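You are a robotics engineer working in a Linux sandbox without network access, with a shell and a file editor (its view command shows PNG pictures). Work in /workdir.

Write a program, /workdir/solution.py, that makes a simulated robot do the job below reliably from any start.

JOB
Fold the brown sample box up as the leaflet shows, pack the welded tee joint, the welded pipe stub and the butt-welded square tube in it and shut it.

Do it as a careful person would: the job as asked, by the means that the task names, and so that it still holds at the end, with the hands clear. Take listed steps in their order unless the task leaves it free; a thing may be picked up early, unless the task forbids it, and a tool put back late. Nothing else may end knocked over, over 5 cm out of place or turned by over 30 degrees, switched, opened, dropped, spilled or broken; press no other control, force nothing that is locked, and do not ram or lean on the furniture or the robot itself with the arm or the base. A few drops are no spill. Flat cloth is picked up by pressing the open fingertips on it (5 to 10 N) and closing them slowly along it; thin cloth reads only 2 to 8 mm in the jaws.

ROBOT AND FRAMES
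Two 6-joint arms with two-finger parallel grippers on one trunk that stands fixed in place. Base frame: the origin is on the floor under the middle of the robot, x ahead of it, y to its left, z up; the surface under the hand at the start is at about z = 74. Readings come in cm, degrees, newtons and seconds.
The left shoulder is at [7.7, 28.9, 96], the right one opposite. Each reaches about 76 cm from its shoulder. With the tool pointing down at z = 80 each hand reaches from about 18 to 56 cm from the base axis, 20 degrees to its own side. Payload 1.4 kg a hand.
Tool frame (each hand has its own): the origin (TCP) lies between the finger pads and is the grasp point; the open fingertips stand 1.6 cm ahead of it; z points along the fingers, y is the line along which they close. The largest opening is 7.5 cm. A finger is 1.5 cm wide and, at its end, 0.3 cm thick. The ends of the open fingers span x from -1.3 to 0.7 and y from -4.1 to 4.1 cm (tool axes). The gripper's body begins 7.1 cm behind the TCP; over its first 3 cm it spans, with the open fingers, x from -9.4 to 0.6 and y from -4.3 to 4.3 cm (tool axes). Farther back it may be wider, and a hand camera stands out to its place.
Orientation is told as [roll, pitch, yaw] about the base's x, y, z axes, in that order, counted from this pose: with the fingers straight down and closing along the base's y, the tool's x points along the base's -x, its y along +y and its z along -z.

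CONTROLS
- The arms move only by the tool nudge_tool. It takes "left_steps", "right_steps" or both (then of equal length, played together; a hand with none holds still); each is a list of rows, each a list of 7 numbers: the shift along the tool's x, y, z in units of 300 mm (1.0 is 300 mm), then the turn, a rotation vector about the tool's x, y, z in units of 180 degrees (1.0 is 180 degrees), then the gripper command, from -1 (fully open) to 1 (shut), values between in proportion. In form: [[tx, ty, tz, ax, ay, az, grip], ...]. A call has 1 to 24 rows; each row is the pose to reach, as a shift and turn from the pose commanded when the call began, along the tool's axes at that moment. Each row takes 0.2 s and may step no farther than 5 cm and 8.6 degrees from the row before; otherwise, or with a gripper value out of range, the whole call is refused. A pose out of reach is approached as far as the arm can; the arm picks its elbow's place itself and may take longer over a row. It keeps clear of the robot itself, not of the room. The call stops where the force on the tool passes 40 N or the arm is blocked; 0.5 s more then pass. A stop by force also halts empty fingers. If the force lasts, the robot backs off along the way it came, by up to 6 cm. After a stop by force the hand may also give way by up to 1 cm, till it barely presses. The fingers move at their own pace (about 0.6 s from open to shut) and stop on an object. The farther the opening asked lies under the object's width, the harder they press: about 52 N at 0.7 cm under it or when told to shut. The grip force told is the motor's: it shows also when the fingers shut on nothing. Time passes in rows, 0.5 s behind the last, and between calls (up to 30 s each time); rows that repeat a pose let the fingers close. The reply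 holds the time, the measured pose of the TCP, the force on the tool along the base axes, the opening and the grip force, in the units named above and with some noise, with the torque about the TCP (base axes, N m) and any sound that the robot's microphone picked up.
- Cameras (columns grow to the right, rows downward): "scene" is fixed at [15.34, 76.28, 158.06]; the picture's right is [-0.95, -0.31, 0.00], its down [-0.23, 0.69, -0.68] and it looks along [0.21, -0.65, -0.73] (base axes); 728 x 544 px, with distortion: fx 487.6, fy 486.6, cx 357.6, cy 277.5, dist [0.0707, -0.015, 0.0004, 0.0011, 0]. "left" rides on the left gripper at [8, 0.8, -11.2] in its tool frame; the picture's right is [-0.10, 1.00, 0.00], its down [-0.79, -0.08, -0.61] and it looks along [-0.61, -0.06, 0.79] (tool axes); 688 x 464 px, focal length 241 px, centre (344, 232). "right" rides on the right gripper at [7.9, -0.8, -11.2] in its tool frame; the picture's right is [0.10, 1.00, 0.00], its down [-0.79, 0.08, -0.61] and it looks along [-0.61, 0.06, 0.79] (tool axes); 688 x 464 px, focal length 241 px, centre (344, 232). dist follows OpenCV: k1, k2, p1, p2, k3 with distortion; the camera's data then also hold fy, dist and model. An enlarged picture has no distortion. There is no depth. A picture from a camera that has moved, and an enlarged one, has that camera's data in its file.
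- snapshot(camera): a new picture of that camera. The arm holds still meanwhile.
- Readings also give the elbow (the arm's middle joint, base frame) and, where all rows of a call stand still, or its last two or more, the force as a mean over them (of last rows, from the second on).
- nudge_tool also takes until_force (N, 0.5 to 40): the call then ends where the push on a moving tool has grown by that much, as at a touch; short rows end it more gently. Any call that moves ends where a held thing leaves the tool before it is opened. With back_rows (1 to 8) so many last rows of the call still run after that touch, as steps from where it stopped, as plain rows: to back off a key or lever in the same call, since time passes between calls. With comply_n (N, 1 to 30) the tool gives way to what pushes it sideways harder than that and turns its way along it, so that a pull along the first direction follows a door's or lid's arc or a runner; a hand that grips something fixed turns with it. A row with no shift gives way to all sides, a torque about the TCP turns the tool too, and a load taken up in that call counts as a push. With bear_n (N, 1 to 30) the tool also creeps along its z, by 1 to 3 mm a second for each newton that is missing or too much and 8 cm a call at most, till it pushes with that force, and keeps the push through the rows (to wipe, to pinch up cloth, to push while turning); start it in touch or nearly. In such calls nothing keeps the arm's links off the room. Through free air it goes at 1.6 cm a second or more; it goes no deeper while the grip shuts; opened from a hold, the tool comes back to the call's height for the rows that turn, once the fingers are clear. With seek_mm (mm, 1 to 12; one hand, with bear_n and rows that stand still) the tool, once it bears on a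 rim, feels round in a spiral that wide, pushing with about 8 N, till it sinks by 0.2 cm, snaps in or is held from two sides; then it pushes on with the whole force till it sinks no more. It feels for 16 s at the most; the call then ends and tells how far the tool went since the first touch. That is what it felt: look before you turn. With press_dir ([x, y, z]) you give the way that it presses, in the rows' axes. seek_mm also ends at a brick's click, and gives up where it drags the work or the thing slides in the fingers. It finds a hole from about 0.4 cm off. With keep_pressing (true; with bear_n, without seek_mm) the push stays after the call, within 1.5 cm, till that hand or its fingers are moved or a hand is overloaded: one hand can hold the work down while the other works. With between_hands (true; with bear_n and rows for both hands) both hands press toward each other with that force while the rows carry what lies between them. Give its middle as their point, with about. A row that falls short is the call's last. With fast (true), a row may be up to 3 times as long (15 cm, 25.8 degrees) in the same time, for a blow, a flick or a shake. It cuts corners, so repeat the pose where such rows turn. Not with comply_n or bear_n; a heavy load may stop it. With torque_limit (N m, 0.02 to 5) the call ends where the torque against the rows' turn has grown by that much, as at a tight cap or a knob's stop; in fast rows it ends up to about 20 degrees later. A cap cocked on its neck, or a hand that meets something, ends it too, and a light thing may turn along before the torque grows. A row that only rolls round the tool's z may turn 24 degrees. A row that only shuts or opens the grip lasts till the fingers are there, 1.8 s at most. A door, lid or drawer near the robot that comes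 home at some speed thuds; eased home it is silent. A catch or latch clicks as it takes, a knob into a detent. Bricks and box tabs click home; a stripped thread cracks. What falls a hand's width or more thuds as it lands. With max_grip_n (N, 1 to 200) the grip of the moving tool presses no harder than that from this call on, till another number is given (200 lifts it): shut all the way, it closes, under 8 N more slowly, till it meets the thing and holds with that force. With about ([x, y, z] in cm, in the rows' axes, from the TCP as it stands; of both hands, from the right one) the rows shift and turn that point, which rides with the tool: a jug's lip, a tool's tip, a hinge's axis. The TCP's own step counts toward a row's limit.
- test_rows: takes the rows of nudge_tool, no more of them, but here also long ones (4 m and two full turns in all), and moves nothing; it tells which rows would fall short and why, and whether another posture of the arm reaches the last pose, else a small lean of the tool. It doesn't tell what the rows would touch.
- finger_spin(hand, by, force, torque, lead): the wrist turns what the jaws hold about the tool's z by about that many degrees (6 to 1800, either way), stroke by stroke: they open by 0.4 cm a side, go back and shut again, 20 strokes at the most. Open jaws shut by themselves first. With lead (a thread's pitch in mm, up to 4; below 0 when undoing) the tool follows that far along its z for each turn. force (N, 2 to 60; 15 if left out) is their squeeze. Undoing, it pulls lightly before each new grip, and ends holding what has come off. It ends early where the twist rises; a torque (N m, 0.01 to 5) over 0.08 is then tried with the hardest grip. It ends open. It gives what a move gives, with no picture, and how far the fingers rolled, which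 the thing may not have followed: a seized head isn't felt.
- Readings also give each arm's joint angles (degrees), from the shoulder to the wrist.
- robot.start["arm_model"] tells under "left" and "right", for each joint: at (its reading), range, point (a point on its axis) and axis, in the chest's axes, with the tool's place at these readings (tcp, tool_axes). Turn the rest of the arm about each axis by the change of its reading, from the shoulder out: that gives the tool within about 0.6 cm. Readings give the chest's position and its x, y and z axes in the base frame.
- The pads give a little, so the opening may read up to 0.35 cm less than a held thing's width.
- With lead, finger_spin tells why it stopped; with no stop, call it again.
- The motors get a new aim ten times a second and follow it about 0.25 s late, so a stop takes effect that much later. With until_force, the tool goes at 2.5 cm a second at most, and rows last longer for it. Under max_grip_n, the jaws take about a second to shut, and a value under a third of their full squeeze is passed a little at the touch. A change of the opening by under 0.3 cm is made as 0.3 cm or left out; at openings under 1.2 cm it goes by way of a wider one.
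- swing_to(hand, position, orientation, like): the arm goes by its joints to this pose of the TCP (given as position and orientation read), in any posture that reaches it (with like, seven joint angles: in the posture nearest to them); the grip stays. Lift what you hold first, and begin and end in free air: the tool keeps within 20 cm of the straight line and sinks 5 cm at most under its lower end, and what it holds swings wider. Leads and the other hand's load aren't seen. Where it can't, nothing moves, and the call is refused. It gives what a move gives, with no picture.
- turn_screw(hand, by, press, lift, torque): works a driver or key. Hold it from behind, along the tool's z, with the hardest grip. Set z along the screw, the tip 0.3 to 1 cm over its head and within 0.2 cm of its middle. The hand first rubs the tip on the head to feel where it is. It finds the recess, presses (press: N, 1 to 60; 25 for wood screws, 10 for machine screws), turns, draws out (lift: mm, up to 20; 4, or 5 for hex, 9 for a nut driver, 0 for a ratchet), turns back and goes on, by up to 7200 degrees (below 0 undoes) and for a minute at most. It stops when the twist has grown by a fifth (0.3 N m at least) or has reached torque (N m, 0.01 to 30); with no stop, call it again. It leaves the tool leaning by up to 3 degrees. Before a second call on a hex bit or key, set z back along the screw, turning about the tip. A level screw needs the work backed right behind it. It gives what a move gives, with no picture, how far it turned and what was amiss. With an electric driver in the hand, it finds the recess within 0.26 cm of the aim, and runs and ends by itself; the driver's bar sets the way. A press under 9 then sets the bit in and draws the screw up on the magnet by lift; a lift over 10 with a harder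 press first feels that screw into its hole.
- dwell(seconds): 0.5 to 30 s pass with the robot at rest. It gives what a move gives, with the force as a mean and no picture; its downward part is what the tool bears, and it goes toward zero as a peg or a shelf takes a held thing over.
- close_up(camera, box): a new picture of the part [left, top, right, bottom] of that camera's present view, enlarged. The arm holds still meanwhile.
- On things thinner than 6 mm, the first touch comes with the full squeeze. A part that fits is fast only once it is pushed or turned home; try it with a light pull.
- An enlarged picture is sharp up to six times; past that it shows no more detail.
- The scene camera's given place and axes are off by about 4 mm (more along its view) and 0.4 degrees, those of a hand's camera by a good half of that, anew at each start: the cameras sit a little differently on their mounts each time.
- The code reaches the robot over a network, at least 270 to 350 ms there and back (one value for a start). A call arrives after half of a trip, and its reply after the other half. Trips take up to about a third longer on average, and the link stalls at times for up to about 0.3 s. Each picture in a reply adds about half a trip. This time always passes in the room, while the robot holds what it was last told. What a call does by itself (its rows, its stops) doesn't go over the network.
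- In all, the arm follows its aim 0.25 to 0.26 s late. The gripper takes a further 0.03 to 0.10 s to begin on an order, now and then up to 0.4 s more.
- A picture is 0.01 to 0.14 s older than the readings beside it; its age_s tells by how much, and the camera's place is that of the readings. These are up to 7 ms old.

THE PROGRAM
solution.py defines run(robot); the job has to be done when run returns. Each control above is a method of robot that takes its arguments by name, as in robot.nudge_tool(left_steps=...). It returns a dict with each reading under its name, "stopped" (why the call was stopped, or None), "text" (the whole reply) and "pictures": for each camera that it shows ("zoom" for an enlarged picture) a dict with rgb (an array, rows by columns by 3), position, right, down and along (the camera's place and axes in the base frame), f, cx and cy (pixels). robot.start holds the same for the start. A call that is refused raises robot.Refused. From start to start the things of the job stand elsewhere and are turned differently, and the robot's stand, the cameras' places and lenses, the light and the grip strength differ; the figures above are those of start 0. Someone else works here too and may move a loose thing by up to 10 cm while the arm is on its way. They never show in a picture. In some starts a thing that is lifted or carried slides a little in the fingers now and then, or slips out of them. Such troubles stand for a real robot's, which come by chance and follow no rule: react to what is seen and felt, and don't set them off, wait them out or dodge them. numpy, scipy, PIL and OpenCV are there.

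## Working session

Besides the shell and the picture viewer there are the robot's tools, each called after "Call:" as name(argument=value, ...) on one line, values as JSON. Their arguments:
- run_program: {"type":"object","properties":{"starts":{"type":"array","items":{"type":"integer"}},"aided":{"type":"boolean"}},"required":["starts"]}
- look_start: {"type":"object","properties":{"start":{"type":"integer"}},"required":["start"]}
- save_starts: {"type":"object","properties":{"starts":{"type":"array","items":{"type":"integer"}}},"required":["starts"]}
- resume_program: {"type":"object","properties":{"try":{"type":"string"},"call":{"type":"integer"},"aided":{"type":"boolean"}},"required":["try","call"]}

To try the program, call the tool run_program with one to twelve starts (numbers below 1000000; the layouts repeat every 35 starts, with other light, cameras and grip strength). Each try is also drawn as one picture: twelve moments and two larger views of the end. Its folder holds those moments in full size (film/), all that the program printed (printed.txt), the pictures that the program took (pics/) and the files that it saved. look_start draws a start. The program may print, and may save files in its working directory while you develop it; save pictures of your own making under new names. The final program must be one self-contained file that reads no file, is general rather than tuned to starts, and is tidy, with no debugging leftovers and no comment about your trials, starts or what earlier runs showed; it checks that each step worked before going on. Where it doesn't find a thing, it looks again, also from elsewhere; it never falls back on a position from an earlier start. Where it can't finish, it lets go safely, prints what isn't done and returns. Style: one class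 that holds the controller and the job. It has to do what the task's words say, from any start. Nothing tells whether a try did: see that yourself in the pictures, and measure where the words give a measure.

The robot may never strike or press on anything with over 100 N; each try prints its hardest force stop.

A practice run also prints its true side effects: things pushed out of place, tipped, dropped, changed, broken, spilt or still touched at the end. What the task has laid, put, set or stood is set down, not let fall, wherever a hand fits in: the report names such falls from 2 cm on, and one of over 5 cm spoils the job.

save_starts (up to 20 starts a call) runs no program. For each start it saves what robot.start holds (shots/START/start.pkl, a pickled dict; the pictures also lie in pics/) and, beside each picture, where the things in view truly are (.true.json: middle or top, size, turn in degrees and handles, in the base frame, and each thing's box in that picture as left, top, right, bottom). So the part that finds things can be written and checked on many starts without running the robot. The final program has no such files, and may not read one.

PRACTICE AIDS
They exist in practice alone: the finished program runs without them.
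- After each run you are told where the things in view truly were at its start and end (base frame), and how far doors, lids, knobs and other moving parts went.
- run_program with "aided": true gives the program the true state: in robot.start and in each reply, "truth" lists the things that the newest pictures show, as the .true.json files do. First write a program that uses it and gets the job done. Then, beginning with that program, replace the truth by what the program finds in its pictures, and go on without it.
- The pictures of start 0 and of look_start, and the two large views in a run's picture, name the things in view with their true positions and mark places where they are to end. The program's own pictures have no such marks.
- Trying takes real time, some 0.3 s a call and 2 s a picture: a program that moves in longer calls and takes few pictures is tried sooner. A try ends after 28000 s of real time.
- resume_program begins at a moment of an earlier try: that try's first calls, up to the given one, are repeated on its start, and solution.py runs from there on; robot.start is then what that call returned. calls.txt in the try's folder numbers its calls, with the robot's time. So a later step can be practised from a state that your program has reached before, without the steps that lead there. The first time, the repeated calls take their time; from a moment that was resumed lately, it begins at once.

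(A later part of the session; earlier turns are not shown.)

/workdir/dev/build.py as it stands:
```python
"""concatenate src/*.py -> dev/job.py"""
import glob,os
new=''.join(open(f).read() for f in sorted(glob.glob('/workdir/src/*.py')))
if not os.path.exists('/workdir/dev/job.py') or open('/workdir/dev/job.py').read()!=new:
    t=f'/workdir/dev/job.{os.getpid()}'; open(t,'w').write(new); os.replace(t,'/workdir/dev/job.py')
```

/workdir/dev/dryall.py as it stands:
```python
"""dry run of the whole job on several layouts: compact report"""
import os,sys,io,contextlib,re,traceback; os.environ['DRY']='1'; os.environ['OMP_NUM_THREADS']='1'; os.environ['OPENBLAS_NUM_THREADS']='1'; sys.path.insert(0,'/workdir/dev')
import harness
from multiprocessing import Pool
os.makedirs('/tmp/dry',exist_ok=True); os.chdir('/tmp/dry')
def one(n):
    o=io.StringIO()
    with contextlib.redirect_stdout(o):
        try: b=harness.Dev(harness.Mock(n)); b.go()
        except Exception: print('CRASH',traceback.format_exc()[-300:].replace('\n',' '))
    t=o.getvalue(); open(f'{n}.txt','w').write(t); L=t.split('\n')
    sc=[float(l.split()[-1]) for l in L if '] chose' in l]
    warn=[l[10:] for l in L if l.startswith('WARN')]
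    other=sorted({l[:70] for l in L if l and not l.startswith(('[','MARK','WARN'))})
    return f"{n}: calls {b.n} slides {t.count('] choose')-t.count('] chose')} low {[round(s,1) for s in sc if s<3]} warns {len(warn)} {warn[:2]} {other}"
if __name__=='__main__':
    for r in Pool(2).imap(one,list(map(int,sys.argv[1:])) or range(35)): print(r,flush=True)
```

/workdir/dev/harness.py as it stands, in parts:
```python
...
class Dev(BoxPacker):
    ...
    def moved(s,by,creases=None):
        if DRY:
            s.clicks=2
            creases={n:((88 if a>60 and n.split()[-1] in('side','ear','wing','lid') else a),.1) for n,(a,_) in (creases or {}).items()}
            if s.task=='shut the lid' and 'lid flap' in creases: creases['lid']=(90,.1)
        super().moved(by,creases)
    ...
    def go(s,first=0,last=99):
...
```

```bash
cd /workdir; sleep 75; tail -13 /tmp/dryall.txt; cat > solution.py <<'E'
import sys; sys.path.insert(0,'/workdir/dev')
from harness import *
import harness; harness.FIX=False
def run(robot):
    Dev(robot).go()
E
cp solution.py dev/whole.py; timeout 200 python3 dev/dryall.py 5
```

```text
17: calls 514 slides 5 low [] warns 0 [] []
18: calls 624 slides 11 low [-19.0, -2.6, 2.8] warns 3 ['103 gap 41.0 joint 1 plat 36.5', '106 gap 37.4 joint 1 plat 26.2'] ['fold the sides up: the box cannot be brought within reach']
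19: calls 482 slides 6 low [] warns 0 [] []
20: calls 526 slides 6 low [] warns 0 [] []
21: calls 478 slides 3 low [] warns 0 [] []
22: calls 481 slides 4 low [] warns 0 [] []
23: calls 540 slides 6 low [] warns 0 [] []
24: calls 475 slides 3 low [] warns 0 [] []
25: calls 525 slides 5 low [] warns 0 [] []
26: calls 509 slides 5 low [] warns 0 [] []
27: calls 487 slides 5 low [] warns 0 [] []
28: calls 522 slides 6 low [] warns 2 ['33 gap 41.1 joint 23 plat 0.1', '35 gap 41.5 joint 8 plat 0.1'] []
29: calls 488 slides 5 low [] warns 0 [] []
5: calls 536 slides 5 low [] warns 0 [] []
```

```bash
cd /workdir; sed -i "s/if s.task=='shut the lid' and 'lid flap' in creases: creases\['lid'\]=(90,.1)/if s.task=='shut the lid' and ('lid flap' in creases or by==0): creases['lid']=(94,.1)/" dev/harness.py; sleep 30; tail -5 /tmp/dryall.txt
```

```text
30: calls 538 slides 8 low [] warns 0 [] []
31: calls 547 slides 8 low [] warns 0 [] []
32: calls 535 slides 6 low [] warns 0 [] []
33: calls 538 slides 7 low [] warns 0 [] []
34: calls 440 slides 2 low [] warns 0 [] []
```

Call:
run_program(starts=[70,75,88,102], aided=true)

```text
start 70: the program ran to its end; ended at 2006 s after 860 calls; force stops 0; side effects: none; picture: runs/099_start70/film.png
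truly, at the start (base frame, cm): brown sample box middle [45.0, 12.1, 74.1], turned 19.0 degrees; welded tee joint middle [67.2, -31.7, 75.3], turned 175.0 degrees; brown sample box inside top [44.9, 12.3, 74.3], turned 19.0 degrees; welded pipe stub middle [40.8, -13.9, 75.3], turned -170.0 degrees; butt-welded square tube middle [31.2, -9.7, 75.2], turned -178.0 degrees; brown sample box left side middle [32.9, 8.0, 74.1], turned to 0.0 degrees (shut 90.0, open 0.0); brown sample box left front ear middle [36.6, -2.7, 74.1], turned to -0.0 degrees (shut 90.0, open 0.0); brown sample box left back ear middle [29.2, 18.6, 74.1], turned to 0.0 degrees (shut 90.0, open 0.0); brown sample box front wall middle [48.7, 1.4, 74.1], turned to -0.0 degrees (shut 90.0, open 0.0); brown sample box back wall middle [41.3, 22.9, 74.1], turned to -0.0 degrees (shut 90.0, open 0.0); brown sample box wall top middle [49.7, -1.4, 74.1], turned to -0.0 degrees (shut 90.0, open 0.0); brown sample box inner wall middle [50.6, -4.2, 74.1], turned to -0.0 degrees (shut 90.0, open 0.0); brown sample box left lid wing middle [26.6, 29.6, 74.1], turned to 0.0 degrees (shut 90.0, open 0.0); brown sample box lid middle [37.8, 33.1, 74.1], turned to 0.0 degrees (shut 90.0, open 0.0); brown sample box right side middle [57.1, 16.3, 74.1], turned to 0.0 degrees (shut 90.0, open 0.0); brown sample box right front ear middle [60.8, 5.7, 74.1], turned to -0.0 degrees (shut 90.0, open 0.0)
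truly, at the end (base frame, cm): brown sample box middle [45.6, 4.9, 74.1], turned -13.0 degrees; welded tee joint middle [67.2, -31.7, 75.3], turned 175.0 degrees; brown sample box inside top [45.6, 5.1, 74.3], turned -13.0 degrees; welded pipe stub middle [44.7, 4.8, 75.6], turned -111.0 degrees; butt-welded square tube middle [42.3, -27.3, 75.2], turned 180.0 degrees; brown sample box inner wall middle [41.7, -11.5, 75.7], turned to 1.2 degrees (shut 90.0, open 0.0); brown sample box left front ear middle [31.3, -2.6, 76.7], turned to -38.3 degrees (shut 90.0, open 0.0); brown sample box wall top middle [42.3, -9.0, 74.3], turned to 26.2 degrees (shut 90.0, open 0.0); brown sample box front wall middle [43.0, -6.1, 74.2], turned to 0.1 degrees (shut 90.0, open 0.0)
truly, parts that move: brown sample box left side turns from 90 (shut) to 0 (open) degrees: 0 at the start, 0 to 158.6 on the way, 85.9 at the end; brown sample box left front ear turns from 90 (shut) to 0 (open) degrees: -0 at the start, -70.9 to -0 on the way, -38.3 at the end; brown sample box left back ear turns from 90 (shut) to 0 (open) degrees: 0 at the start, -70.8 to 0.1 on the way, -38.5 at the end; brown sample box front wall turns from 90 (shut) to 0 (open) degrees: -0 at the start, -0.2 to 0.6 on the way, 0.1 at the end; brown sample box back wall turns from 90 (shut) to 0 (open) degrees: -0 at the start, -0.7 to 98.2 on the way, 87.3 at the end; brown sample box wall top turns from 90 (shut) to 0 (open) degrees: -0 at the start, -0.1 to 57.9 on the way, 26.2 at the end; brown sample box inner wall turns from 90 (shut) to 0 (open) degrees: -0 at the start, -1.1 to 10.7 on the way, 1.2 at the end; brown sample box left lid wing turns from 90 (shut) to 0 (open) degrees: 0 at the start, 0 to 167.6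 on the way, 87.7 at the end
E=-38 LBE=-39 LLW=88 RS=80 RBE=94 RLW=84 |45.1,4.5,-14
[831] lid w5.16 g0 F[-1  0  1] tips [-0.8  0.3 17.7] [-0.9  4.9 15.3] z[ 0.33 -0.43 -0.84] T: WT=28 IW=2 BW=38 L=52 LF=98 LS=87 LFE=-38 LBE=-39 LLW=88 RS=80 RBE=94 RLW=84 |45.1,4.5,-14
[832] lid w4.08 g1 F[0 1 2] tips [-0.8  0.9 17.2] [-0.8  4.6 15.6] z[ 0.33 -0.37 -0.87] T: WT=28 IW=2 BW=38 L=52 LF=116 LS=87 LFE=-38 LBE=-39 LLW=88 RS=80 RBE=94 RLW=84 |45.1,4.5,-14
[835] lid w3.78 g2 F[-6  4  1] tips [-0.8 -3.4 13.3] [-0.8  0.4 13.3] z[ 0.34 -0.   -0.94] T: WT=26 BW=83 L=58 LF=123 LS=87 LFE=-38 LBE=-38 LLW=88 RS=72 RBE=132 RLW=43 |45.1,4.5,-14
[836] lid w3.78 g2 F[-6  5  2] tips [-0.8 -5.5  9.7] [-0.8 -1.8 10.7] z[ 0.35  0.24 -0.91] T: WT=26 BW=87 L=69 LF=122 LS=87 LFE=-38 LBE=-38 LLW=88 RS=71 RBE=132 RLW=25 |45.2,4.5,-14
[837] lid w3.80 g3 F[0 1 2] tips [-0.7 -6.3  5.4] [-0.6 -3.   7.4] z[ 0.35  0.48 -0.8 ] T: WT=26 BW=87 L=83 LF=120 LS=87 LFE=-38 LBE=-38 LLW=88 RS=70 RBE=132 RLW=10 |45.5,4.7,-14
[838] lid w4.72 g0 F[ 2 -2  3] tips [-0.6 -7.9  6.5] [-0.6 -3.2  7.1] z[ 0.35  0.1  -0.93] T: WT=26 BW=87 L=83 LF=79 LS=87 LFE=-38 LBE=-38 LLW=88 RS=71 RBE=132 RLW=8 |45.5,4.6,-13
[839] lid w7.50 g0 F[ 2 -1  3] tips [ -0.5 -10.3   7.2] [-0.5 -2.8  6.8] z[ 0.35 -0.05 -0.93] T: WT=26 BW=87 L=83 LF=79 LS=87 LFE=-38 LBE=-38 LLW=88 RS=73 RBE=132 RLW=6 |45.6,5.0,-14
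[840] lid w7.48 g0 F[-5  4 10] tips [ -0.6 -10.4   6.6] [-0.6 -3.   5.5] z[ 0.35 -0.14 -0.93] T: WT=26 BW=87 L=85 LF=79 LS=86 LFE=-38 LBE=-38 LLW=88 RS=84 RBE=132 RLW=-21 |45.6,5.0,-14
[845] look [77, 57] [ 0.2 -0.5  0.2] WT-36 IW+31 BW-9 L+6 LF+5 LS+3 LFE+36 LBE+40 LLW+8 RS+3 RFE+5 RBE-55 RLW+84 BAD
[849] look [0, 0] [ 0.2 -0.5  0.2] WT-36 IW+31 BW-9 L+6 LF+5 LS+3 LFE+36 LBE+40 LLW+8 RS+3 RFE+5 RBE-55 RLW+84 BAD
[850] look [0, 0] [ 3.9 -1.3 -8.8] WT-36 IW+31 BW-9 L+6 LF+5 LS+3 LFE+36 LBE+40 LLW+8 RS+3 RFE+5 RBE-55 RLW+84 BAD
shut the lid: the box is not seen
[852] look [76, 216] [ 0.3 -0.6  0.3] WT-35 IW+32 BW-33 L-10 LF+5 LS+3 LFE+36 LBE+40 LLW+8 RS+3 RFE+5 RBE-55 RLW+84 BAD
[852] choose  7.45 [ 46.35   4.72 -12.71]
[852] chose  left (0, -1, 22) 0 7.45
[855] look [0, 0] [ 0.3 -0.6  0.3] WT-35 IW+32 BW-33 L+4 LF+5 LS+3 LFE+36 LBE+40 LLW+8 RS+3 RFE+5 RBE-24 RLW+84 BAD
[856] look [0, 0] [ 1.9 -0.3 -8.7] WT-35 IW+32 BW-33 L+4 LF+5 LS+3 LFE+36 LBE+40 LLW+8 RS+3 RFE+5 RBE-24 RLW+84 BAD
shut the lid: the box is not seen
NOT DONE shut the lid no attempt worked
[860] END  T: WT=26 BW=87 L=52 LF=79 LS=86 LFE=-38 LBE=-38 LLW=88 RS=79 RBE=102 RLW=2 |45.6,4.9,-13

start 75: the program ran to its end; ended at 1406 s after 558 calls; force stops 0; side effects: none; picture: runs/099_start75/film.png
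truly, at the start (base frame, cm): brown sample box middle [48.1, 9.2, 74.1], turned 30.0 degrees; welded tee joint middle [44.5, -28.7, 75.3], turned -102.0 degrees; brown sample box inside top [48.1, 9.4, 74.3], turned 30.0 degrees; welded pipe stub middle [36.4, -13.2, 75.3], turned 15.0 degrees; butt-welded square tube middle [58.3, -18.6, 75.2], turned -45.0 degrees; brown sample box left back ear middle [31.4, 12.6, 74.1], turned to 0.0 degrees (shut 90.0, open 0.0); brown sample box left side middle [37.0, 2.8, 74.1], turned to 0.0 degrees (shut 90.0, open 0.0); brown sample box left lid wing middle [26.7, 22.8, 74.1], turned to 0.0 degrees (shut 90.0, open 0.0); brown sample box back wall middle [42.5, 19.0, 74.1], turned to -0.0 degrees (shut 90.0, open 0.0); brown sample box lid middle [37.1, 28.4, 74.1], turned to -0.0 degrees (shut 90.0, open 0.0); brown sample box left front ear middle [42.7, -6.9, 74.1], turned to -0.0 degrees (shut 90.0, open 0.0); brown sample box lid flap middle [31.9, 37.4, 74.1], turned to 0.0 degrees (shut 90.0, open 0.0); brown sample box front wall middle [53.8, -0.6, 74.1], turned to -0.0 degrees (shut 90.0, open 0.0); brown sample box right back ear middle [53.6, 25.4, 74.1], turned to 0.0 degrees (shut 90.0, open 0.0); brown sample box right lid wing middle [47.1, 34.6, 74.1], turned to 0.0 degrees (shut 90.0, open 0.0); brown sample box right side middle [59.2, 15.6, 74.1], turned to 0.0 degrees (shut 90.0, open 0.0)
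truly, at the end (base frame, cm): brown sample box middle [36.9, 3.7, 74.1], turned -21.0 degrees; brown sample box inside top [37.0, 3.9, 74.3], turned -21.0 degrees; brown sample box wall top middle [34.0, -4.1, 79.5], turned to 80.8 degrees (shut 90.0, open 0.0); brown sample box front wall middle [33.8, -4.4, 76.8], turned to 89.5 degrees (shut 90.0, open 0.0); brown sample box lid flap middle [34.3, -3.3, 77.4], turned to 87.8 degrees (shut 90.0, open 0.0); brown sample box inner wall middle [34.1, -3.7, 77.0], turned to 98.3 degrees (shut 90.0, open 0.0)
truly, parts that move: brown sample box left back ear turns from 90 (shut) to 0 (open) degrees: 0 at the start, -34.2 to 136.9 on the way, 89.5 at the end; brown sample box left side turns from 90 (shut) to 0 (open) degrees: 0 at the start, 0 to 149.6 on the way, 89.6 at the end; brown sample box left lid wing turns from 90 (shut) to 0 (open) degrees: 0 at the start, 0 to 167.9 on the way, 88.5 at the end; brown sample box back wall turns from 90 (shut) to 0 (open) degrees: -0 at the start, -0.5 to 90.5 on the way, 87.5 at the end; brown sample box lid turns from 90 (shut) to 0 (open) degrees: -0 at the start, -0.2 to 91.9 on the way, 91.8 at the end; brown sample box left front ear turns from 90 (shut) to 0 (open) degrees: -0 at the start, -33.8 to 151.8 on the way, 89.9 at the end; brown sample box lid flap turns from 90 (shut) to 0 (open) degrees: 0 at the start, 0 to 135.4 on the way, 87.8 at the end; brown sample box front wall turns from 90 (shut) to 0 (open) degrees: -0 at the start, -0.1 to 90.5 on the way, 89.5 at the end
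; the comman
STOPPED 524 stopped in row 1 (left hand): the held thing left the tool; the comman
[525] lid w3.78 g3 F[0 0 4] tips [-0.6  0.6 17.6] [-0.6  4.1 16.2] z[ 0.35 -0.35 -0.87] T: FW=90 WT=81 IW=98 BW=90 L=23 LF=135 LS=89 LFE=90 LBE=90 LLW=88 RS=89 RFE=90 RBE=90 RLW=85 |36.9,3.7,-20
[528] lid w3.80 g5 F[-5  3  4] tips [-0.5 -3.4 13.7] [-0.5  0.4 13.8] z[ 0.36  0.   -0.93] T: FW=90 WT=81 IW=98 BW=90 L=46 LF=135 LS=89 LFE=90 LBE=90 LLW=88 RS=89 RFE=90 RBE=90 RLW=86 |36.9,3.7,-20
[529] lid w3.80 g5 F[-4  6  3] tips [-0.6 -5.3 10. ] [-0.6 -1.7 11.1] z[ 0.36  0.26 -0.89] T: FW=90 WT=81 IW=98 BW=90 L=63 LF=135 LS=89 LFE=90 LBE=90 LLW=88 RS=89 RFE=90 RBE=90 RLW=88 |36.9,3.7,-20
[530] lid w3.82 g6 F[ 0 -2  2] tips [-0.7 -5.8  5.8] [-0.6 -2.6  7.9] z[ 0.36  0.5  -0.79] T: FW=90 WT=81 IW=98 BW=87 L=84 LF=135 LS=89 LFE=90 LBE=89 LLW=88 RS=89 RFE=90 RBE=90 RLW=88 |36.9,3.7,-20
[531] lid w4.82 g0 F[0 2 3] tips [-0.6 -8.   7. ] [-0.6 -3.2  7.5] z[ 0.36  0.1  -0.93] T: FW=90 WT=81 IW=98 BW=89 L=84 LF=94 LS=89 LFE=90 LBE=90 LLW=88 RS=89 RFE=90 RBE=90 RLW=88 |36.9,3.7,-20
[532] lid w7.50 g0 F[ 2 -2  0] tips [ -0.7 -10.7   6.6] [-0.7 -3.2  6.1] z[ 0.34 -0.06 -0.94] T: FW=90 WT=81 IW=98 BW=90 L=90 LF=90 LS=89 LFE=90 LBE=92 LLW=88 RS=89 RFE=90 RBE=90 RLW=88 |36.9,3.7,-20
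[533] lid w7.48 g0 F[ 1 -1 15] tips [ -0.8 -10.6   6.7] [-0.8 -3.2  5.5] z[ 0.35 -0.14 -0.93] T: FW=90 WT=81 IW=98 BW=90 L=92 LF=88 LS=90 LFE=90 LBE=92 LLW=88 RS=90 RFE=90 RBE=90 RLW=88 |36.9,3.7,-20
[538] look [47, 87] [ 0.  -0.4  1.5] WT+8 IW-7 LF-3 LS-3 LBE-7 LLW+12 RBE+3 RLW-5 BAD
[542] look [0, 0] [ 0.  -0.4  1.5] WT+8 IW-7 LF-3 LS-3 LBE-7 LLW+12 RBE+3 RLW-5 BAD
[543] look [0, 0] [ 16.4  10.  -37.5] WT+8 IW-7 LF-3 LS-3 LBE-7 LLW+12 RBE+3 RLW-5 BAD
shut the lid: the box is not seen
[545] look [0, 0] [ 16.4  10.  -37.5] WT+8 IW-7 BW+34 L+14 LF-3 LS-3 LBE-7 LLW+12 RBE+3 RLW-5 BAD
[546] look [0, 85] [-1.  -1.1  1.1] WT+8 IW-7 L-16 LF-3 LS-4 LBE-7 LLW+12 RBE+3 RLW-5 BAD
[546] choose  7.4 [ 35.57   2.97 -19.86]
[546] chose  left (-3, -1, 22) None 7.4
[550] look [0, 0] [-1.  -1.1  1.1] WT+8 IW-7 L-16 LF-3 LS-4 LBE-7 LLW+12 RBE+3 RLW-5 BAD
[551] look [0, 0] [-2.6  2.  -7.9] WT+8 IW-7 L-16 LF-3 LS-4 LBE-7 LLW+12 RBE+3 RLW-5 BAD
shut the lid: the box is not seen
[557] look [0, 160] [-0.5 -0.9 -0.7] WT+8 IW-7 BW+11 L-5 LF-5 LS-3 LBE-7 LLW+12 RBE+3 RLW-5 BAD
MARK shut the lid call 557 t 1396.5
[558] END  T: FW=90 WT=81 IW=98 BW=88 L=92 LF=88 LS=90 LFE=90 LBE=90 LLW=88 RS=90 RFE=90 RBE=90 RLW=88 |36.9,3.7,-21

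start 88: the program ran to its end; ended at 1569 s after 658 calls; force stops 1, the hardest at 40 N; side effects: none; picture: runs/099_start88/film.png
truly, at the start (base frame, cm): brown sample box middle [53.2, 20.3, 74.1], turned 18.0 degrees; welded tee joint middle [42.3, -7.0, 75.3], turned 79.0 degrees; brown sample box inside top [53.1, 20.5, 74.3], turned 18.0 degrees; welded pipe stub middle [51.9, -9.2, 75.3], turned 162.0 degrees; butt-welded square tube middle [68.2, -15.1, 75.2], turned 142.0 degrees; brown sample box left side middle [41.0, 16.3, 74.1], turned to 0.0 degrees (shut 90.0, open 0.0); brown sample box left back ear middle [37.5, 26.9, 74.1], turned to 0.0 degrees (shut 90.0, open 0.0); brown sample box left front ear middle [44.6, 5.6, 74.1], turned to -0.0 degrees (shut 90.0, open 0.0); brown sample box left lid wing middle [34.9, 37.9, 74.1], turned to 0.0 degrees (shut 90.0, open 0.0); brown sample box back wall middle [49.6, 31.1, 74.1], turned to -0.0 degrees (shut 90.0, open 0.0); brown sample box front wall middle [56.8, 9.6, 74.1], turned to -0.0 degrees (shut 90.0, open 0.0); brown sample box lid middle [46.2, 41.3, 74.1], turned to 0.0 degrees (shut 90.0, open 0.0); brown sample box wall top middle [57.7, 6.7, 74.1], turned to -0.0 degrees (shut 90.0, open 0.0); brown sample box inner wall middle [58.7, 4.0, 74.1], turned to -0.0 degrees (shut 90.0, open 0.0); brown sample box right side middle [65.4, 24.4, 74.1], turned to 0.0 degrees (shut 90.0, open 0.0); brown sample box right back ear middle [61.8, 35.1, 74.1], turned to 0.0 degrees (shut 90.0, open 0.0)
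truly, at the end (base frame, cm): brown sample box middle [43.3, 3.0, 74.1], turned -14.0 degrees; welded tee joint middle [37.2, 4.7, 75.6], turned 74.0 degrees; brown sample box inside top [43.3, 3.1, 74.3], turned -14.0 degrees; welded pipe stub middle [43.0, 3.7, 75.6], turned 136.0 degrees; butt-welded square tube middle [48.1, 2.1, 75.5], turned -108.0 degrees; brown sample box wall top middle [41.3, -5.1, 79.5], turned to 89.4 degrees (shut 90.0, open 0.0); brown sample box left front ear middle [34.2, -3.4, 76.8], turned to 89.6 degrees (shut 90.0, open 0.0); brown sample box front wall middle [41.2, -5.5, 76.8], turned to 89.5 degrees (shut 90.0, open 0.0); brown sample box inner wall middle [41.3, -4.8, 76.9], turned to 89.8 degrees (shut 90.0, open 0.0); brown sample box right front ear middle [48.3, -6.9, 76.8], turned to 89.6 degrees (shut 90.0, open 0.0)
truly, parts that move: brown sample box left side turns from 90 (shut) to 0 (open) degrees: 0 at the start, 0 to 156.1 on the way, 89.2 at the end; brown sample box left back ear turns from 90 (shut) to 0 (open) degrees: 0 at the start, -62.6 to 0.2 on the way, -19.5 at the end; brown sample box left front ear turns from 90 (shut) to 0 (open) degrees: -0 at the start, -62.7 to 148.7 on the way, 89.6 at the end; brown sample box left lid wing turns from 90 (shut) to 0 (open) degrees: 0 at the start, 0 to 164.2 on the way, 86.5 at the end; brown sample box back wall turns from 90 (shut) to 0 (open) degrees: -0 at the start, -1.8 to 2.3 on the way, 0 at the end; brown sample box front wall turns from 90 (shut) to 0 (open) degrees: -0 at the start, -0.1 to 90.6 on the way, 89.5 at the end; brown sample box lid turns from 90 (shut) to 0 (open) degrees: 0 at the start, -0.4 to 77.3 on the way, 37.5 at the end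; brown sample box wall top turns from 90 (shut) to 0 (open) degrees: -0 at the start, -0 to 97.3 on the way, 89.4 at the end
4 RS=89 RFE=90 RLW=85 |43.6,4.0,-13
[622] placed  square tube seen [48.5, 3.2, 75.5]0 T: FW=90 WT=89 IW=90 L=20 LF=76 LS=89 LFE=90 LBE=-19 LLW=84 RS=89 RFE=90 RLW=85 |43.6,4.0,-13
MARK pack the samples call 622 t 1452.7
[622] choose  7.9 [ 43.36   3.98 -13.64]
[622] chose  left (0, -1, 22) 0 7.9
[626] look [150, 0] [-0.3 -0.1 -0.6] BW+7 L-9 LF+3 LBE+19 LLW+3 BAD
[629] held w7.45 g0 F[2 3 8] T: FW=90 WT=89 IW=90 L=20 LF=76 LS=89 LFE=90 LBE=-19 LLW=84 RS=89 RFE=90 RLW=85 |43.6,4.0,-13
[632] look [86, 136] [-0.3 -0.1 -0.6] BW+7 L-9 LF+4 LBE+19 LLW+3 BAD
[633] lid w7.51 g0 F[-1  1  3] tips [ 0.1 23.1  5.3] [ 0.1 30.3  3.3] z[ 0.38 -0.25 -0.89] T: FW=90 WT=89 IW=90 L=20 LF=76 LS=89 LFE=90 LBE=-19 LLW=84 RS=89 RFE=90 RLW=85 |43.6,4.0,-13
[634] lid w7.51 g0 F[ 3  2 -1] tips [-0.2 20.1  5.8] [-0.1 27.2  3.4] z[ 0.36 -0.31 -0.88] T: FW=90 WT=89 IW=90 L=21 LF=76 LS=89 LFE=90 LBE=-19 LLW=84 RS=89 RFE=90 RLW=85 |43.3,3.1,-14
[636] lid w7.51 g0 F[-2  1  0] tips [-0.1 -2.1 19.1] [ 0.   5.4 18.8] z[ 0.38 -0.04 -0.92] T: FW=90 WT=89 IW=90 L=77 LF=76 LS=89 LFE=90 LBE=-20 LLW=86 RS=89 RFE=90 RLW=86 |43.3,3.0,-14
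[637] lid w7.51 g0 F[0 0 1] tips [-0.7 -4.9 19.9] [-0.6  2.3 17.7] z[ 0.34 -0.27 -0.9 ] T: FW=90 WT=89 IW=90 L=77 LF=76 LS=89 LFE=90 LBE=-20 LLW=86 RS=89 RFE=90 RLW=86 |43.3,3.0,-14
[639] look [0, 0] [-0.   0.9  0.4] BW+84 L-67 LF+4 LBE+20 RLW-3 BAD
[640] look [0, 0] [-27.4  -2.  -44.6] BW+96 L-4 LF+4 LBE+20 RLW-3 BAD
shut the lid: the box is not seen
NOTE 647 right hand out of reach, approached as far as the arm can: row 17 (row 17: joint 4 at its end (1 is at the shoulder); short by 0.8 cm and 2.0 degrees)
WARN call 648 gap 43.6 joint -5 plat 20.0
NOTE 648 right hand out of reach, approached as far as the arm can: row 1 (row 1: joint 4 at its end (1 is at the shoulder); short by 2.5 cm and 0.0 degrees)
[650] look [0, 0] [-27.4  -2.  -44.6] BW+120 L+32 LF+4 LBE+20 RLW-3 BAD
[651] look [0, 0] [-18.4 -17.  -89.6] BW+84 L+26 LF+4 LBE+20 RLW-3 BAD
shut the lid: the box is not seen
[653] look [0, 0] [-18.4 -17.  -89.6] BW+60 L+82 LF+4 LBE+20 RLW-3 BAD
[654] look [0, 0] [  1.6   7.  -98.6] BW+78 L+40 LF+4 LBE+20 RLW-3 BAD
shut the lid: the box is not seen
[656] look [0, 0] [  1.6   7.  -98.6] BW+72 L+74 LF+4 LBE+20 RLW-3 BAD
[657] look [0, 0] [  1.6   6.  -95.6] BW+84 L+38 LF+4 LBE+20 RLW-3 BAD
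shut the lid: the box is not seen
NOT DONE shut the lid no attempt worked
[658] END  T: FW=90 WT=89 IW=90 L=38 LF=76 LS=89 LFE=90 LBE=-20 LLW=86 RS=89 RFE=90 RLW=86 |43.3,3.0,-14

start 102: the program ran to its end; ended at 1333 s after 531 calls; force stops 0; side effects: none; picture: runs/099_start102/film.png
truly, at the start (base frame, cm): brown sample box middle [47.2, 19.4, 74.1], turned -173.0 degrees; welded tee joint middle [50.0, -26.0, 75.3], turned 45.0 degrees; brown sample box inside top [47.2, 19.2, 74.3], turned -173.0 degrees; welded pipe stub middle [31.3, -13.0, 75.3], turned 53.0 degrees; butt-welded square tube middle [62.9, -25.3, 75.2], turned 83.0 degrees; brown sample box right back ear middle [35.8, 6.7, 74.1], turned to 0.0 degrees (shut 90.0, open 0.0); brown sample box right side middle [34.4, 17.9, 74.1], turned to 0.0 degrees (shut 90.0, open 0.0); brown sample box right lid wing middle [38.2, -4.3, 74.1], turned to 0.0 degrees (shut 90.0, open 0.0); brown sample box lid flap middle [51.1, -12.8, 74.1], turned to 0.0 degrees (shut 90.0, open 0.0); brown sample box lid middle [49.8, -2.6, 74.1], turned to 0.0 degrees (shut 90.0, open 0.0); brown sample box back wall middle [48.5, 8.2, 74.1], turned to -0.0 degrees (shut 90.0, open 0.0); brown sample box right front ear middle [33.1, 29.0, 74.1], turned to -0.0 degrees (shut 90.0, open 0.0); brown sample box front wall middle [45.8, 30.7, 74.1], turned to -0.0 degrees (shut 90.0, open 0.0); brown sample box left lid wing middle [61.6, -1.5, 74.1], turned to 0.0 degrees (shut 90.0, open 0.0); brown sample box wall top middle [45.5, 33.6, 74.1], turned to -0.0 degrees (shut 90.0, open 0.0); brown sample box left back ear middle [61.2, 9.8, 74.1], turned to 0.0 degrees (shut 90.0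, open 0.0)
truly, at the end (base frame, cm): brown sample box middle [37.0, 5.6, 74.1], turned -153.0 degrees; welded tee joint middle [42.4, 8.0, 75.6], turned -63.0 degrees; welded pipe stub middle [37.5, 4.9, 75.6], turned -63.0 degrees; butt-welded square tube middle [32.4, 2.7, 75.5], turned -63.0 degrees; brown sample box right back ear middle [34.3, -5.0, 76.8], turned to 91.3 degrees (shut 90.0, open 0.0); brown sample box right lid wing middle [28.4, 0.9, 77.0], turned to 88.1 degrees (shut 90.0, open 0.0); brown sample box right side middle [27.9, 1.0, 76.8], turned to 89.6 degrees (shut 90.0, open 0.0); brown sample box back wall middle [40.9, -2.1, 76.8], turned to 89.1 degrees (shut 90.0, open 0.0)
truly, parts that move: brown sample box right back ear turns from 90 (shut) to 0 (open) degrees: 0 at the start, -9.3 to 156.6 on the way, 91.3 at the end; brown sample box right side turns from 90 (shut) to 0 (open) degrees: 0 at the start, 0 to 140.4 on the way, 89.6 at the end; brown sample box right lid wing turns from 90 (shut) to 0 (open) degrees: 0 at the start, 0 to 164.5 on the way, 88.1 at the end; brown sample box lid flap turns from 90 (shut) to 0 (open) degrees: 0 at the start, 0 to 130 on the way, 86.8 at the end; brown sample box lid turns from 90 (shut) to 0 (open) degrees: 0 at the start, -1 to 93.3 on the way, 93.3 at the end; brown sample box back wall turns from 90 (shut) to 0 (open) degrees: -0 at the start, -0.3 to 90.5 on the way, 89.1 at the end; brown sample box right front ear turns from 90 (shut) to 0 (open) degrees: -0 at the start, -9.1 to 151 on the way, 89.6 at the end; brown sample box front wall turns from 90 (shut) to 0 (open) degrees: -0 at the start, -0.1 to 91.1 on the way, 89.5 at the end
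W=36 L=24 LF=61 LS=89 LFE=90 LBE=89 LLW=86 RS=89 RFE=90 RBE=93 RLW=88 |37.7,4.4,-152
[510] lid w6.60 g1 F[-6 -3  0] tips [ 0.8  4.1 15.7] [ 0.7 -1.1 19.7] z[-0.34 -0.57 -0.75] T: FW=90 WT=83 IW=97 BW=36 L=25 LF=80 LS=89 LFE=90 LBE=89 LLW=86 RS=89 RFE=90 RBE=93 RLW=88 |37.7,4.4,-152
[511] lid w6.04 g1 F[-2 -1  2] tips [ 0.7  4.1 15.7] [ 0.7 -1.  19. ] z[-0.34 -0.51 -0.79] T: FW=90 WT=83 IW=97 BW=36 L=27 LF=93 LS=89 LFE=90 LBE=89 LLW=86 RS=89 RFE=90 RBE=93 RLW=88 |37.7,4.3,-152
[512] lid w5.21 g1 F[-1  0  3] tips [ 0.7  3.9 15.7] [ 0.6 -0.7 18.2] z[-0.34 -0.45 -0.82] T: FW=90 WT=83 IW=97 BW=36 L=28 LF=108 LS=89 LFE=90 LBE=89 LLW=86 RS=89 RFE=90 RBE=93 RLW=88 |37.7,4.3,-152
[513] lid w3.99 g7 F[1 3 4] tips [ 0.7  3.6 15.8] [ 0.7  0.  17.5] z[-0.35 -0.38 -0.86] T: FW=90 WT=83 IW=97 BW=36 L=28 LF=130 LS=89 LFE=90 LBE=89 LLW=86 RS=89 RFE=90 RBE=93 RLW=88 |37.7,4.3,-152
STOPPED 516 stopped in row 3 (right hand): the held thing left the tool; the comma
[517] lid w3.90 g2 F[-4 -4  2] tips [ 0.5  0.2 13.4] [ 0.6 -3.7 13.4] z[-0.36 -0.01 -0.93] T: FW=90 WT=83 IW=97 BW=86 L=54 LF=128 LS=89 LFE=90 LBE=91 LLW=86 RS=89 RFE=90 RBE=93 RLW=88 |37.7,4.6,-152
[518] lid w3.92 g2 F[-2 -1  2] tips [ 0.6 -1.7 10.6] [ 0.6 -5.4  9.5] z[-0.36  0.25 -0.9 ] T: FW=90 WT=83 IW=97 BW=86 L=71 LF=128 LS=89 LFE=90 LBE=91 LLW=87 RS=89 RFE=90 RBE=93 RLW=88 |37.7,4.5,-152
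[519] lid w3.94 g4 F[-4 -8  2] tips [ 0.6 -2.9  7.2] [ 0.7 -6.2  5.1] z[-0.36  0.49 -0.8 ] T: FW=90 WT=83 IW=97 BW=86 L=87 LF=127 LS=89 LFE=90 LBE=91 LLW=88 RS=89 RFE=90 RBE=93 RLW=88 |37.7,4.5,-152
[520] lid w4.81 g4 F[1 3 2] tips [ 0.6 -3.   6.4] [ 0.7 -7.8  5.8] z[-0.35  0.11 -0.93] T: FW=90 WT=83 IW=97 BW=86 L=90 LF=94 LS=89 LFE=90 LBE=91 LLW=88 RS=89 RFE=90 RBE=93 RLW=88 |37.7,4.5,-152
[521] lid w7.50 g0 F[ 3  0 -1] tips [ 0.7 -2.   6. ] [ 0.6 -9.5  6.2] z[-0.35 -0.02 -0.94] T: FW=90 WT=83 IW=96 BW=86 L=92 LF=88 LS=89 LFE=90 LBE=91 LLW=88 RS=89 RFE=90 RBE=93 RLW=88 |37.0,5.6,-153
[522] lid w7.50 g0 F[ 1  1 14] tips [ 0.8 -2.   5.5] [ 0.7 -9.5  6.3] z[-0.35 -0.09 -0.93] T: FW=90 WT=83 IW=96 BW=86 L=93 LF=87 LS=90 LFE=90 LBE=91 LLW=88 RS=90 RFE=90 RBE=93 RLW=88 |37.0,5.6,-153
[530] look [112, 146] [ 0.3  0.2 -0.8] WT+6 IW-5 L-7 LLW-3 RS-7 RFE+7 RBE-12 BAD
[530] end  T: FW=90 WT=83 IW=96 BW=89 L=93 LF=87 LS=90 LFE=90 LBE=91 LLW=88 RS=90 RFE=90 RBE=91 RLW=88 |37.0,5.6,-153
MARK shut the lid call 530 t 1331.0
[531] END  T: FW=90 WT=83 IW=96 BW=89 L=93 LF=87 LS=90 LFE=90 LBE=91 LLW=88 RS=90 RFE=90 RBE=91 RLW=88 |37.0,5.6,-153
```

```bash
cd /workdir; head -90 runs/099_start70/printed.txt | cut -c1-200
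```

```text
[7] stock  T:  |45.0,12.1,19
[9] hover w7.50 g0 F[0 0 0] square tube (180, 0, 0) [-0.08  0.33] 0.0 0.93 T:  |45.0,12.1,19
[13] taken w2.40 g52 F[1 1 1] [0.13 0.06 0.17] T:  |45.0,12.1,19
[18] put w2.40 g52 F[-2  0  3] [ 0.12 -0.04 -0.03] T:  |45.0,12.1,19
[21] placed  square tube seen [42.3, -27.3, 75.2]0 T:  |45.0,12.1,19
[23] hover w7.50 g0 F[1 0 0] pipe stub (90, 0, 0) [-0.04  0.12] 0.0 0.93 T:  |45.0,12.1,19
[27] taken w2.88 g52 F[-1 -2  0] [0.06 0.01 0.1 ] T:  |45.0,12.1,19
[32] put w2.88 g52 F[-2 -1  5] [ 0.15  0.09 -0.04] T:  |45.0,12.1,19
[35] placed  pipe stub seen [30.5, -27.2, 75.3]0 T:  |45.0,12.1,19
MARK move the samples aside call 35 t 62.4
[35] choose  6.34 [45.5  12.51 19.24]
[35] chose  left ('left side', 5, 1, 120) None 6.34
[45] closed w5.96 g13 F[-3 -2 20] T:  |44.9,12.1,19
[46] rolled w4.92 g0 F[-3 -2 10] T: LS=15 |45.1,12.2,19
[49] broken  T: LS=15 |45.1,12.2,19
[54] closed w6.10 g14 F[-5 -2 21] T: LS=15 |45.0,12.1,19
[55] rolled w4.90 g4 F[ 1 -2  8] T: LS=50 |45.8,12.4,19
[58] broken  T: LS=25 |45.8,12.4,19
[63] grabbed w0.42 g7 F[-1  0  1] 1.79 T: LS=81 |45.7,12.4,19
[65] top w0.40 g5 F[-2  0  3] T: LS=114 |46.7,12.6,20
[70] swung  T: LS=62 |46.0,12.4,19
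[77] over w1.24 g7 F[-2 -2 20] T: LS=142 LFE=-12 LBE=-12 |46.0,12.4,19
[80] pressed  T: LS=84 |46.0,12.4,19
[86] over w1.68 g5 F[-1  0 19] T: LS=159 LFE=-71 LBE=-71 |46.2,12.5,19
[89] look [225, 77] [0.  0.1 0.2] LFE+39 LBE+39 BAD
[89] pressed  T: LS=95 LFE=-39 LBE=-39 |46.2,12.5,19
[89] choose  4.98 [40.5 13.  28. ]
[92] look [243, 120] [0.  0.1 0.2] LFE+39 LBE+39 BAD
[94] pinched w0.20 g52 F[ 2  0 -1] T: LS=88 LFE=-39 LBE=-39 |46.3,12.5,19
[96] r w0.20 g52 F[2 0 0] [-0.18 -0.02  0.  ] T: LS=87 LFE=-39 LBE=-39 |40.5,12.7,27
[100] look [215, 88] [ 0.  -0.   0.7] LS+8 LFE+39 LBE+39 BAD
[100] slid  T: LS=87 LFE=-39 LBE=-39 |40.5,12.7,27
[100] choose  8.81 [41.02 13.11 27.66]
[100] chose  left ('right side', 0, -1, 143) None 8.81
[103] look [175, 91] [0.  0.  0.7] LS+8 LFE+39 LBE+39 BAD
[108] closed w6.20 g14 F[ 5  0 21] T: LS=87 LFE=-39 LBE=-39 |40.6,12.7,28
[109] rolled w4.96 g0 F[2 2 7] T: LS=87 LFE=-39 LBE=-39 RS=15 |40.1,12.5,27
[112] look [172, 85] [0.1 0.1 0.2] LS+8 LFE+39 LBE+39 RS-4 BAD
[112] broken  T: LS=87 LFE=-39 LBE=-39 RS=15 |40.0,12.4,27
[117] closed w6.08 g9 F[ 4  2 21] T: LS=87 LFE=-39 LBE=-39 RS=15 |40.1,12.5,27
[118] rolled w4.84 g3 F[ 1  2 11] T: LS=87 LFE=-39 LBE=-39 RS=50 |39.3,12.1,26
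[121] look [170, 88] [0.1 0.1 0.3] LS+8 LFE+39 LBE+39 BAD
[121] broken  T: LS=87 LFE=-39 LBE=-39 RS=24 |39.2,12.0,26
[126] grabbed w0.20 g52 F[ 4 -2  5] 2.06 T: LS=87 LFE=-39 LBE=-39 RS=87 |39.6,12.2,26
[128] top w0.20 g52 F[0 0 5] T: LS=87 LFE=-39 LBE=-39 RS=141 RFE=-11 RBE=-11 |38.9,12.1,26
[133] look [28, 39] [ 0.3 -0.2  0. ] LS+8 LFE+39 LBE+39 RS+8 BAD
[133] swung  T: LS=87 LFE=-39 LBE=-39 RS=84 |38.9,12.0,26
MARK fold the sides up call 133 t 343.5
[133] choose  9.0 [39.66 12.23 26.04]
[133] chose  right ('left front ear', 1, 87) None 9.0
[137] look [138, 63] [0.1 0.1 0.2] LS+8 LFE+39 LBE+39 RS+8 BAD
[139] pinched w0.00 g40 F[2 1 0] T: LS=87 LFE=-39 LBE=-39 RS=84 |38.9,12.0,26
fold in the front ears: the left front ear was missed
[144] look [139, 197] [0.1 0.1 0.2] LS+8 LFE+34 LBE+39 RS+5 RFE+6 BAD
[144] choose  8.26 [39.5  12.48 26.25]
[144] chose  right ('left front ear', 1, 87) None 8.26
[147] look [147, 0] [0.1 0.1 0.3] LS+8 LFE+34 LBE+39 RS+5 RFE+6 BAD
[149] pinched w0.00 g39 F[2 0 0] T: LS=86 LFE=-40 LBE=-39 RS=84 |38.9,12.0,26
fold in the front ears: the left front ear was missed
[154] look [147, 196] [0.1 0.1 0.3] LS+8 LFE+34 LBE+39 RS+5 RFE+6 BAD
[154] choose  8.24 [39.51 12.51 26.25]
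[154] chose  right ('left front ear', 1, 87) None 8.24
[157] look [145, 55] [0.1 0.1 0.3] LS+8 LFE+35 LBE+39 RS+4 RFE+6 BAD
[159] pinched w0.00 g40 F[0 0 0] T: LS=86 LFE=-40 LBE=-39 RS=84 |38.9,12.0,26
fold in the front ears: the left front ear was missed
[164] look [141, 194] [0.1 0.1 0.2] LS+9 LFE+34 LBE+39 RS+4 RFE+6 BAD
[164] choose  8.19 [39.51 12.52 26.24]
[164] chose  right ('left front ear', 1, 87) None 8.19
[167] look [145, 0] [0.1 0.1 0.3] LS+9 LFE+34 LBE+39 RS+4 RFE+6 BAD
[169] pinched w0.00 g40 F[1 0 0] T: LS=86 LFE=-40 LBE=-39 RS=84 |38.9,12.0,26
fold in the front ears: the left front ear was missed
NOT DONE fold in the front ears no attempt worked
[174] look [141, 194] [0.1 0.1 0.2] LS+8 LFE+34 LBE+39 RS+4 RFE+10 BAD
[174] choose  9.0 [39.52 12.53 26.25]
[174] chose  left ('right back ear', -1, 87) None 9.0
[177] look [0, 68] [0.1 0.1 0.3] LS+8 LFE+34 LBE+39 RS+4 RFE+10 BAD
[179] pinched w0.22 g53 F[0 0 1] T: LS=86 LFE=-40 LBE=-39 RS=87 |39.0,12.1,26
[182] top w0.22 g52 F[ 0 -1  6] T: LS=86 LFE=-40 LBE=-39 RS=88 RBE=157 |39.1,12.1,26
[187] look [12, 98] [0.  0.1 0.3] LS+8 LFE+35 LBE+39 RFE+9 RBE+5 BAD
[187] ear  T: LS=86 LFE=-40 LBE=-39 RS=84 RBE=94 |39.1,12.1,26
[187] choose  5.12 [40.5 13.   7. ]
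[190] look [151, 0] [0.1 0.1 0.2] LS+8 LFE+35 LBE+39 RFE+9 RBE+4 BAD
[192] pinched w0.20 g52 F[0 0 0] T: LS=88 LFE=-40 LBE=-39 RS=84 RBE=94 |39.4,12.3,26
[194] r w0.20 g52 F[ 1 -2  0] [-0.08  0.08  0.  ] T: LS=88 LFE=-40 LBE=-39 RS=84 RBE=94 |40.1,12.5,7
[198] look [184, 65] [0.2 0.  0.9] LS+7 LFE+34 LBE+39 RFE+9 RBE+4 BAD
[198] slid  T: LS=88 LFE=-40 LBE=-39 RS=84 RBE=94 |40.1,12.5,7
[198] choose  8.8 [40.78 12.95  7.89]
[198] chose  left ('left back ear', -1, 87) None 8.8
[202] look [159, 68] [0.2 0.  0.9] LS+7 LFE+34 LBE+39 RFE+9 RBE+4 BAD
[204] pinched w0.00 g37 F[ 0  0 -1] T: LS=88 LFE=-40 LBE=-39 RS=84 RBE=94 |40.1,12.5,7
```

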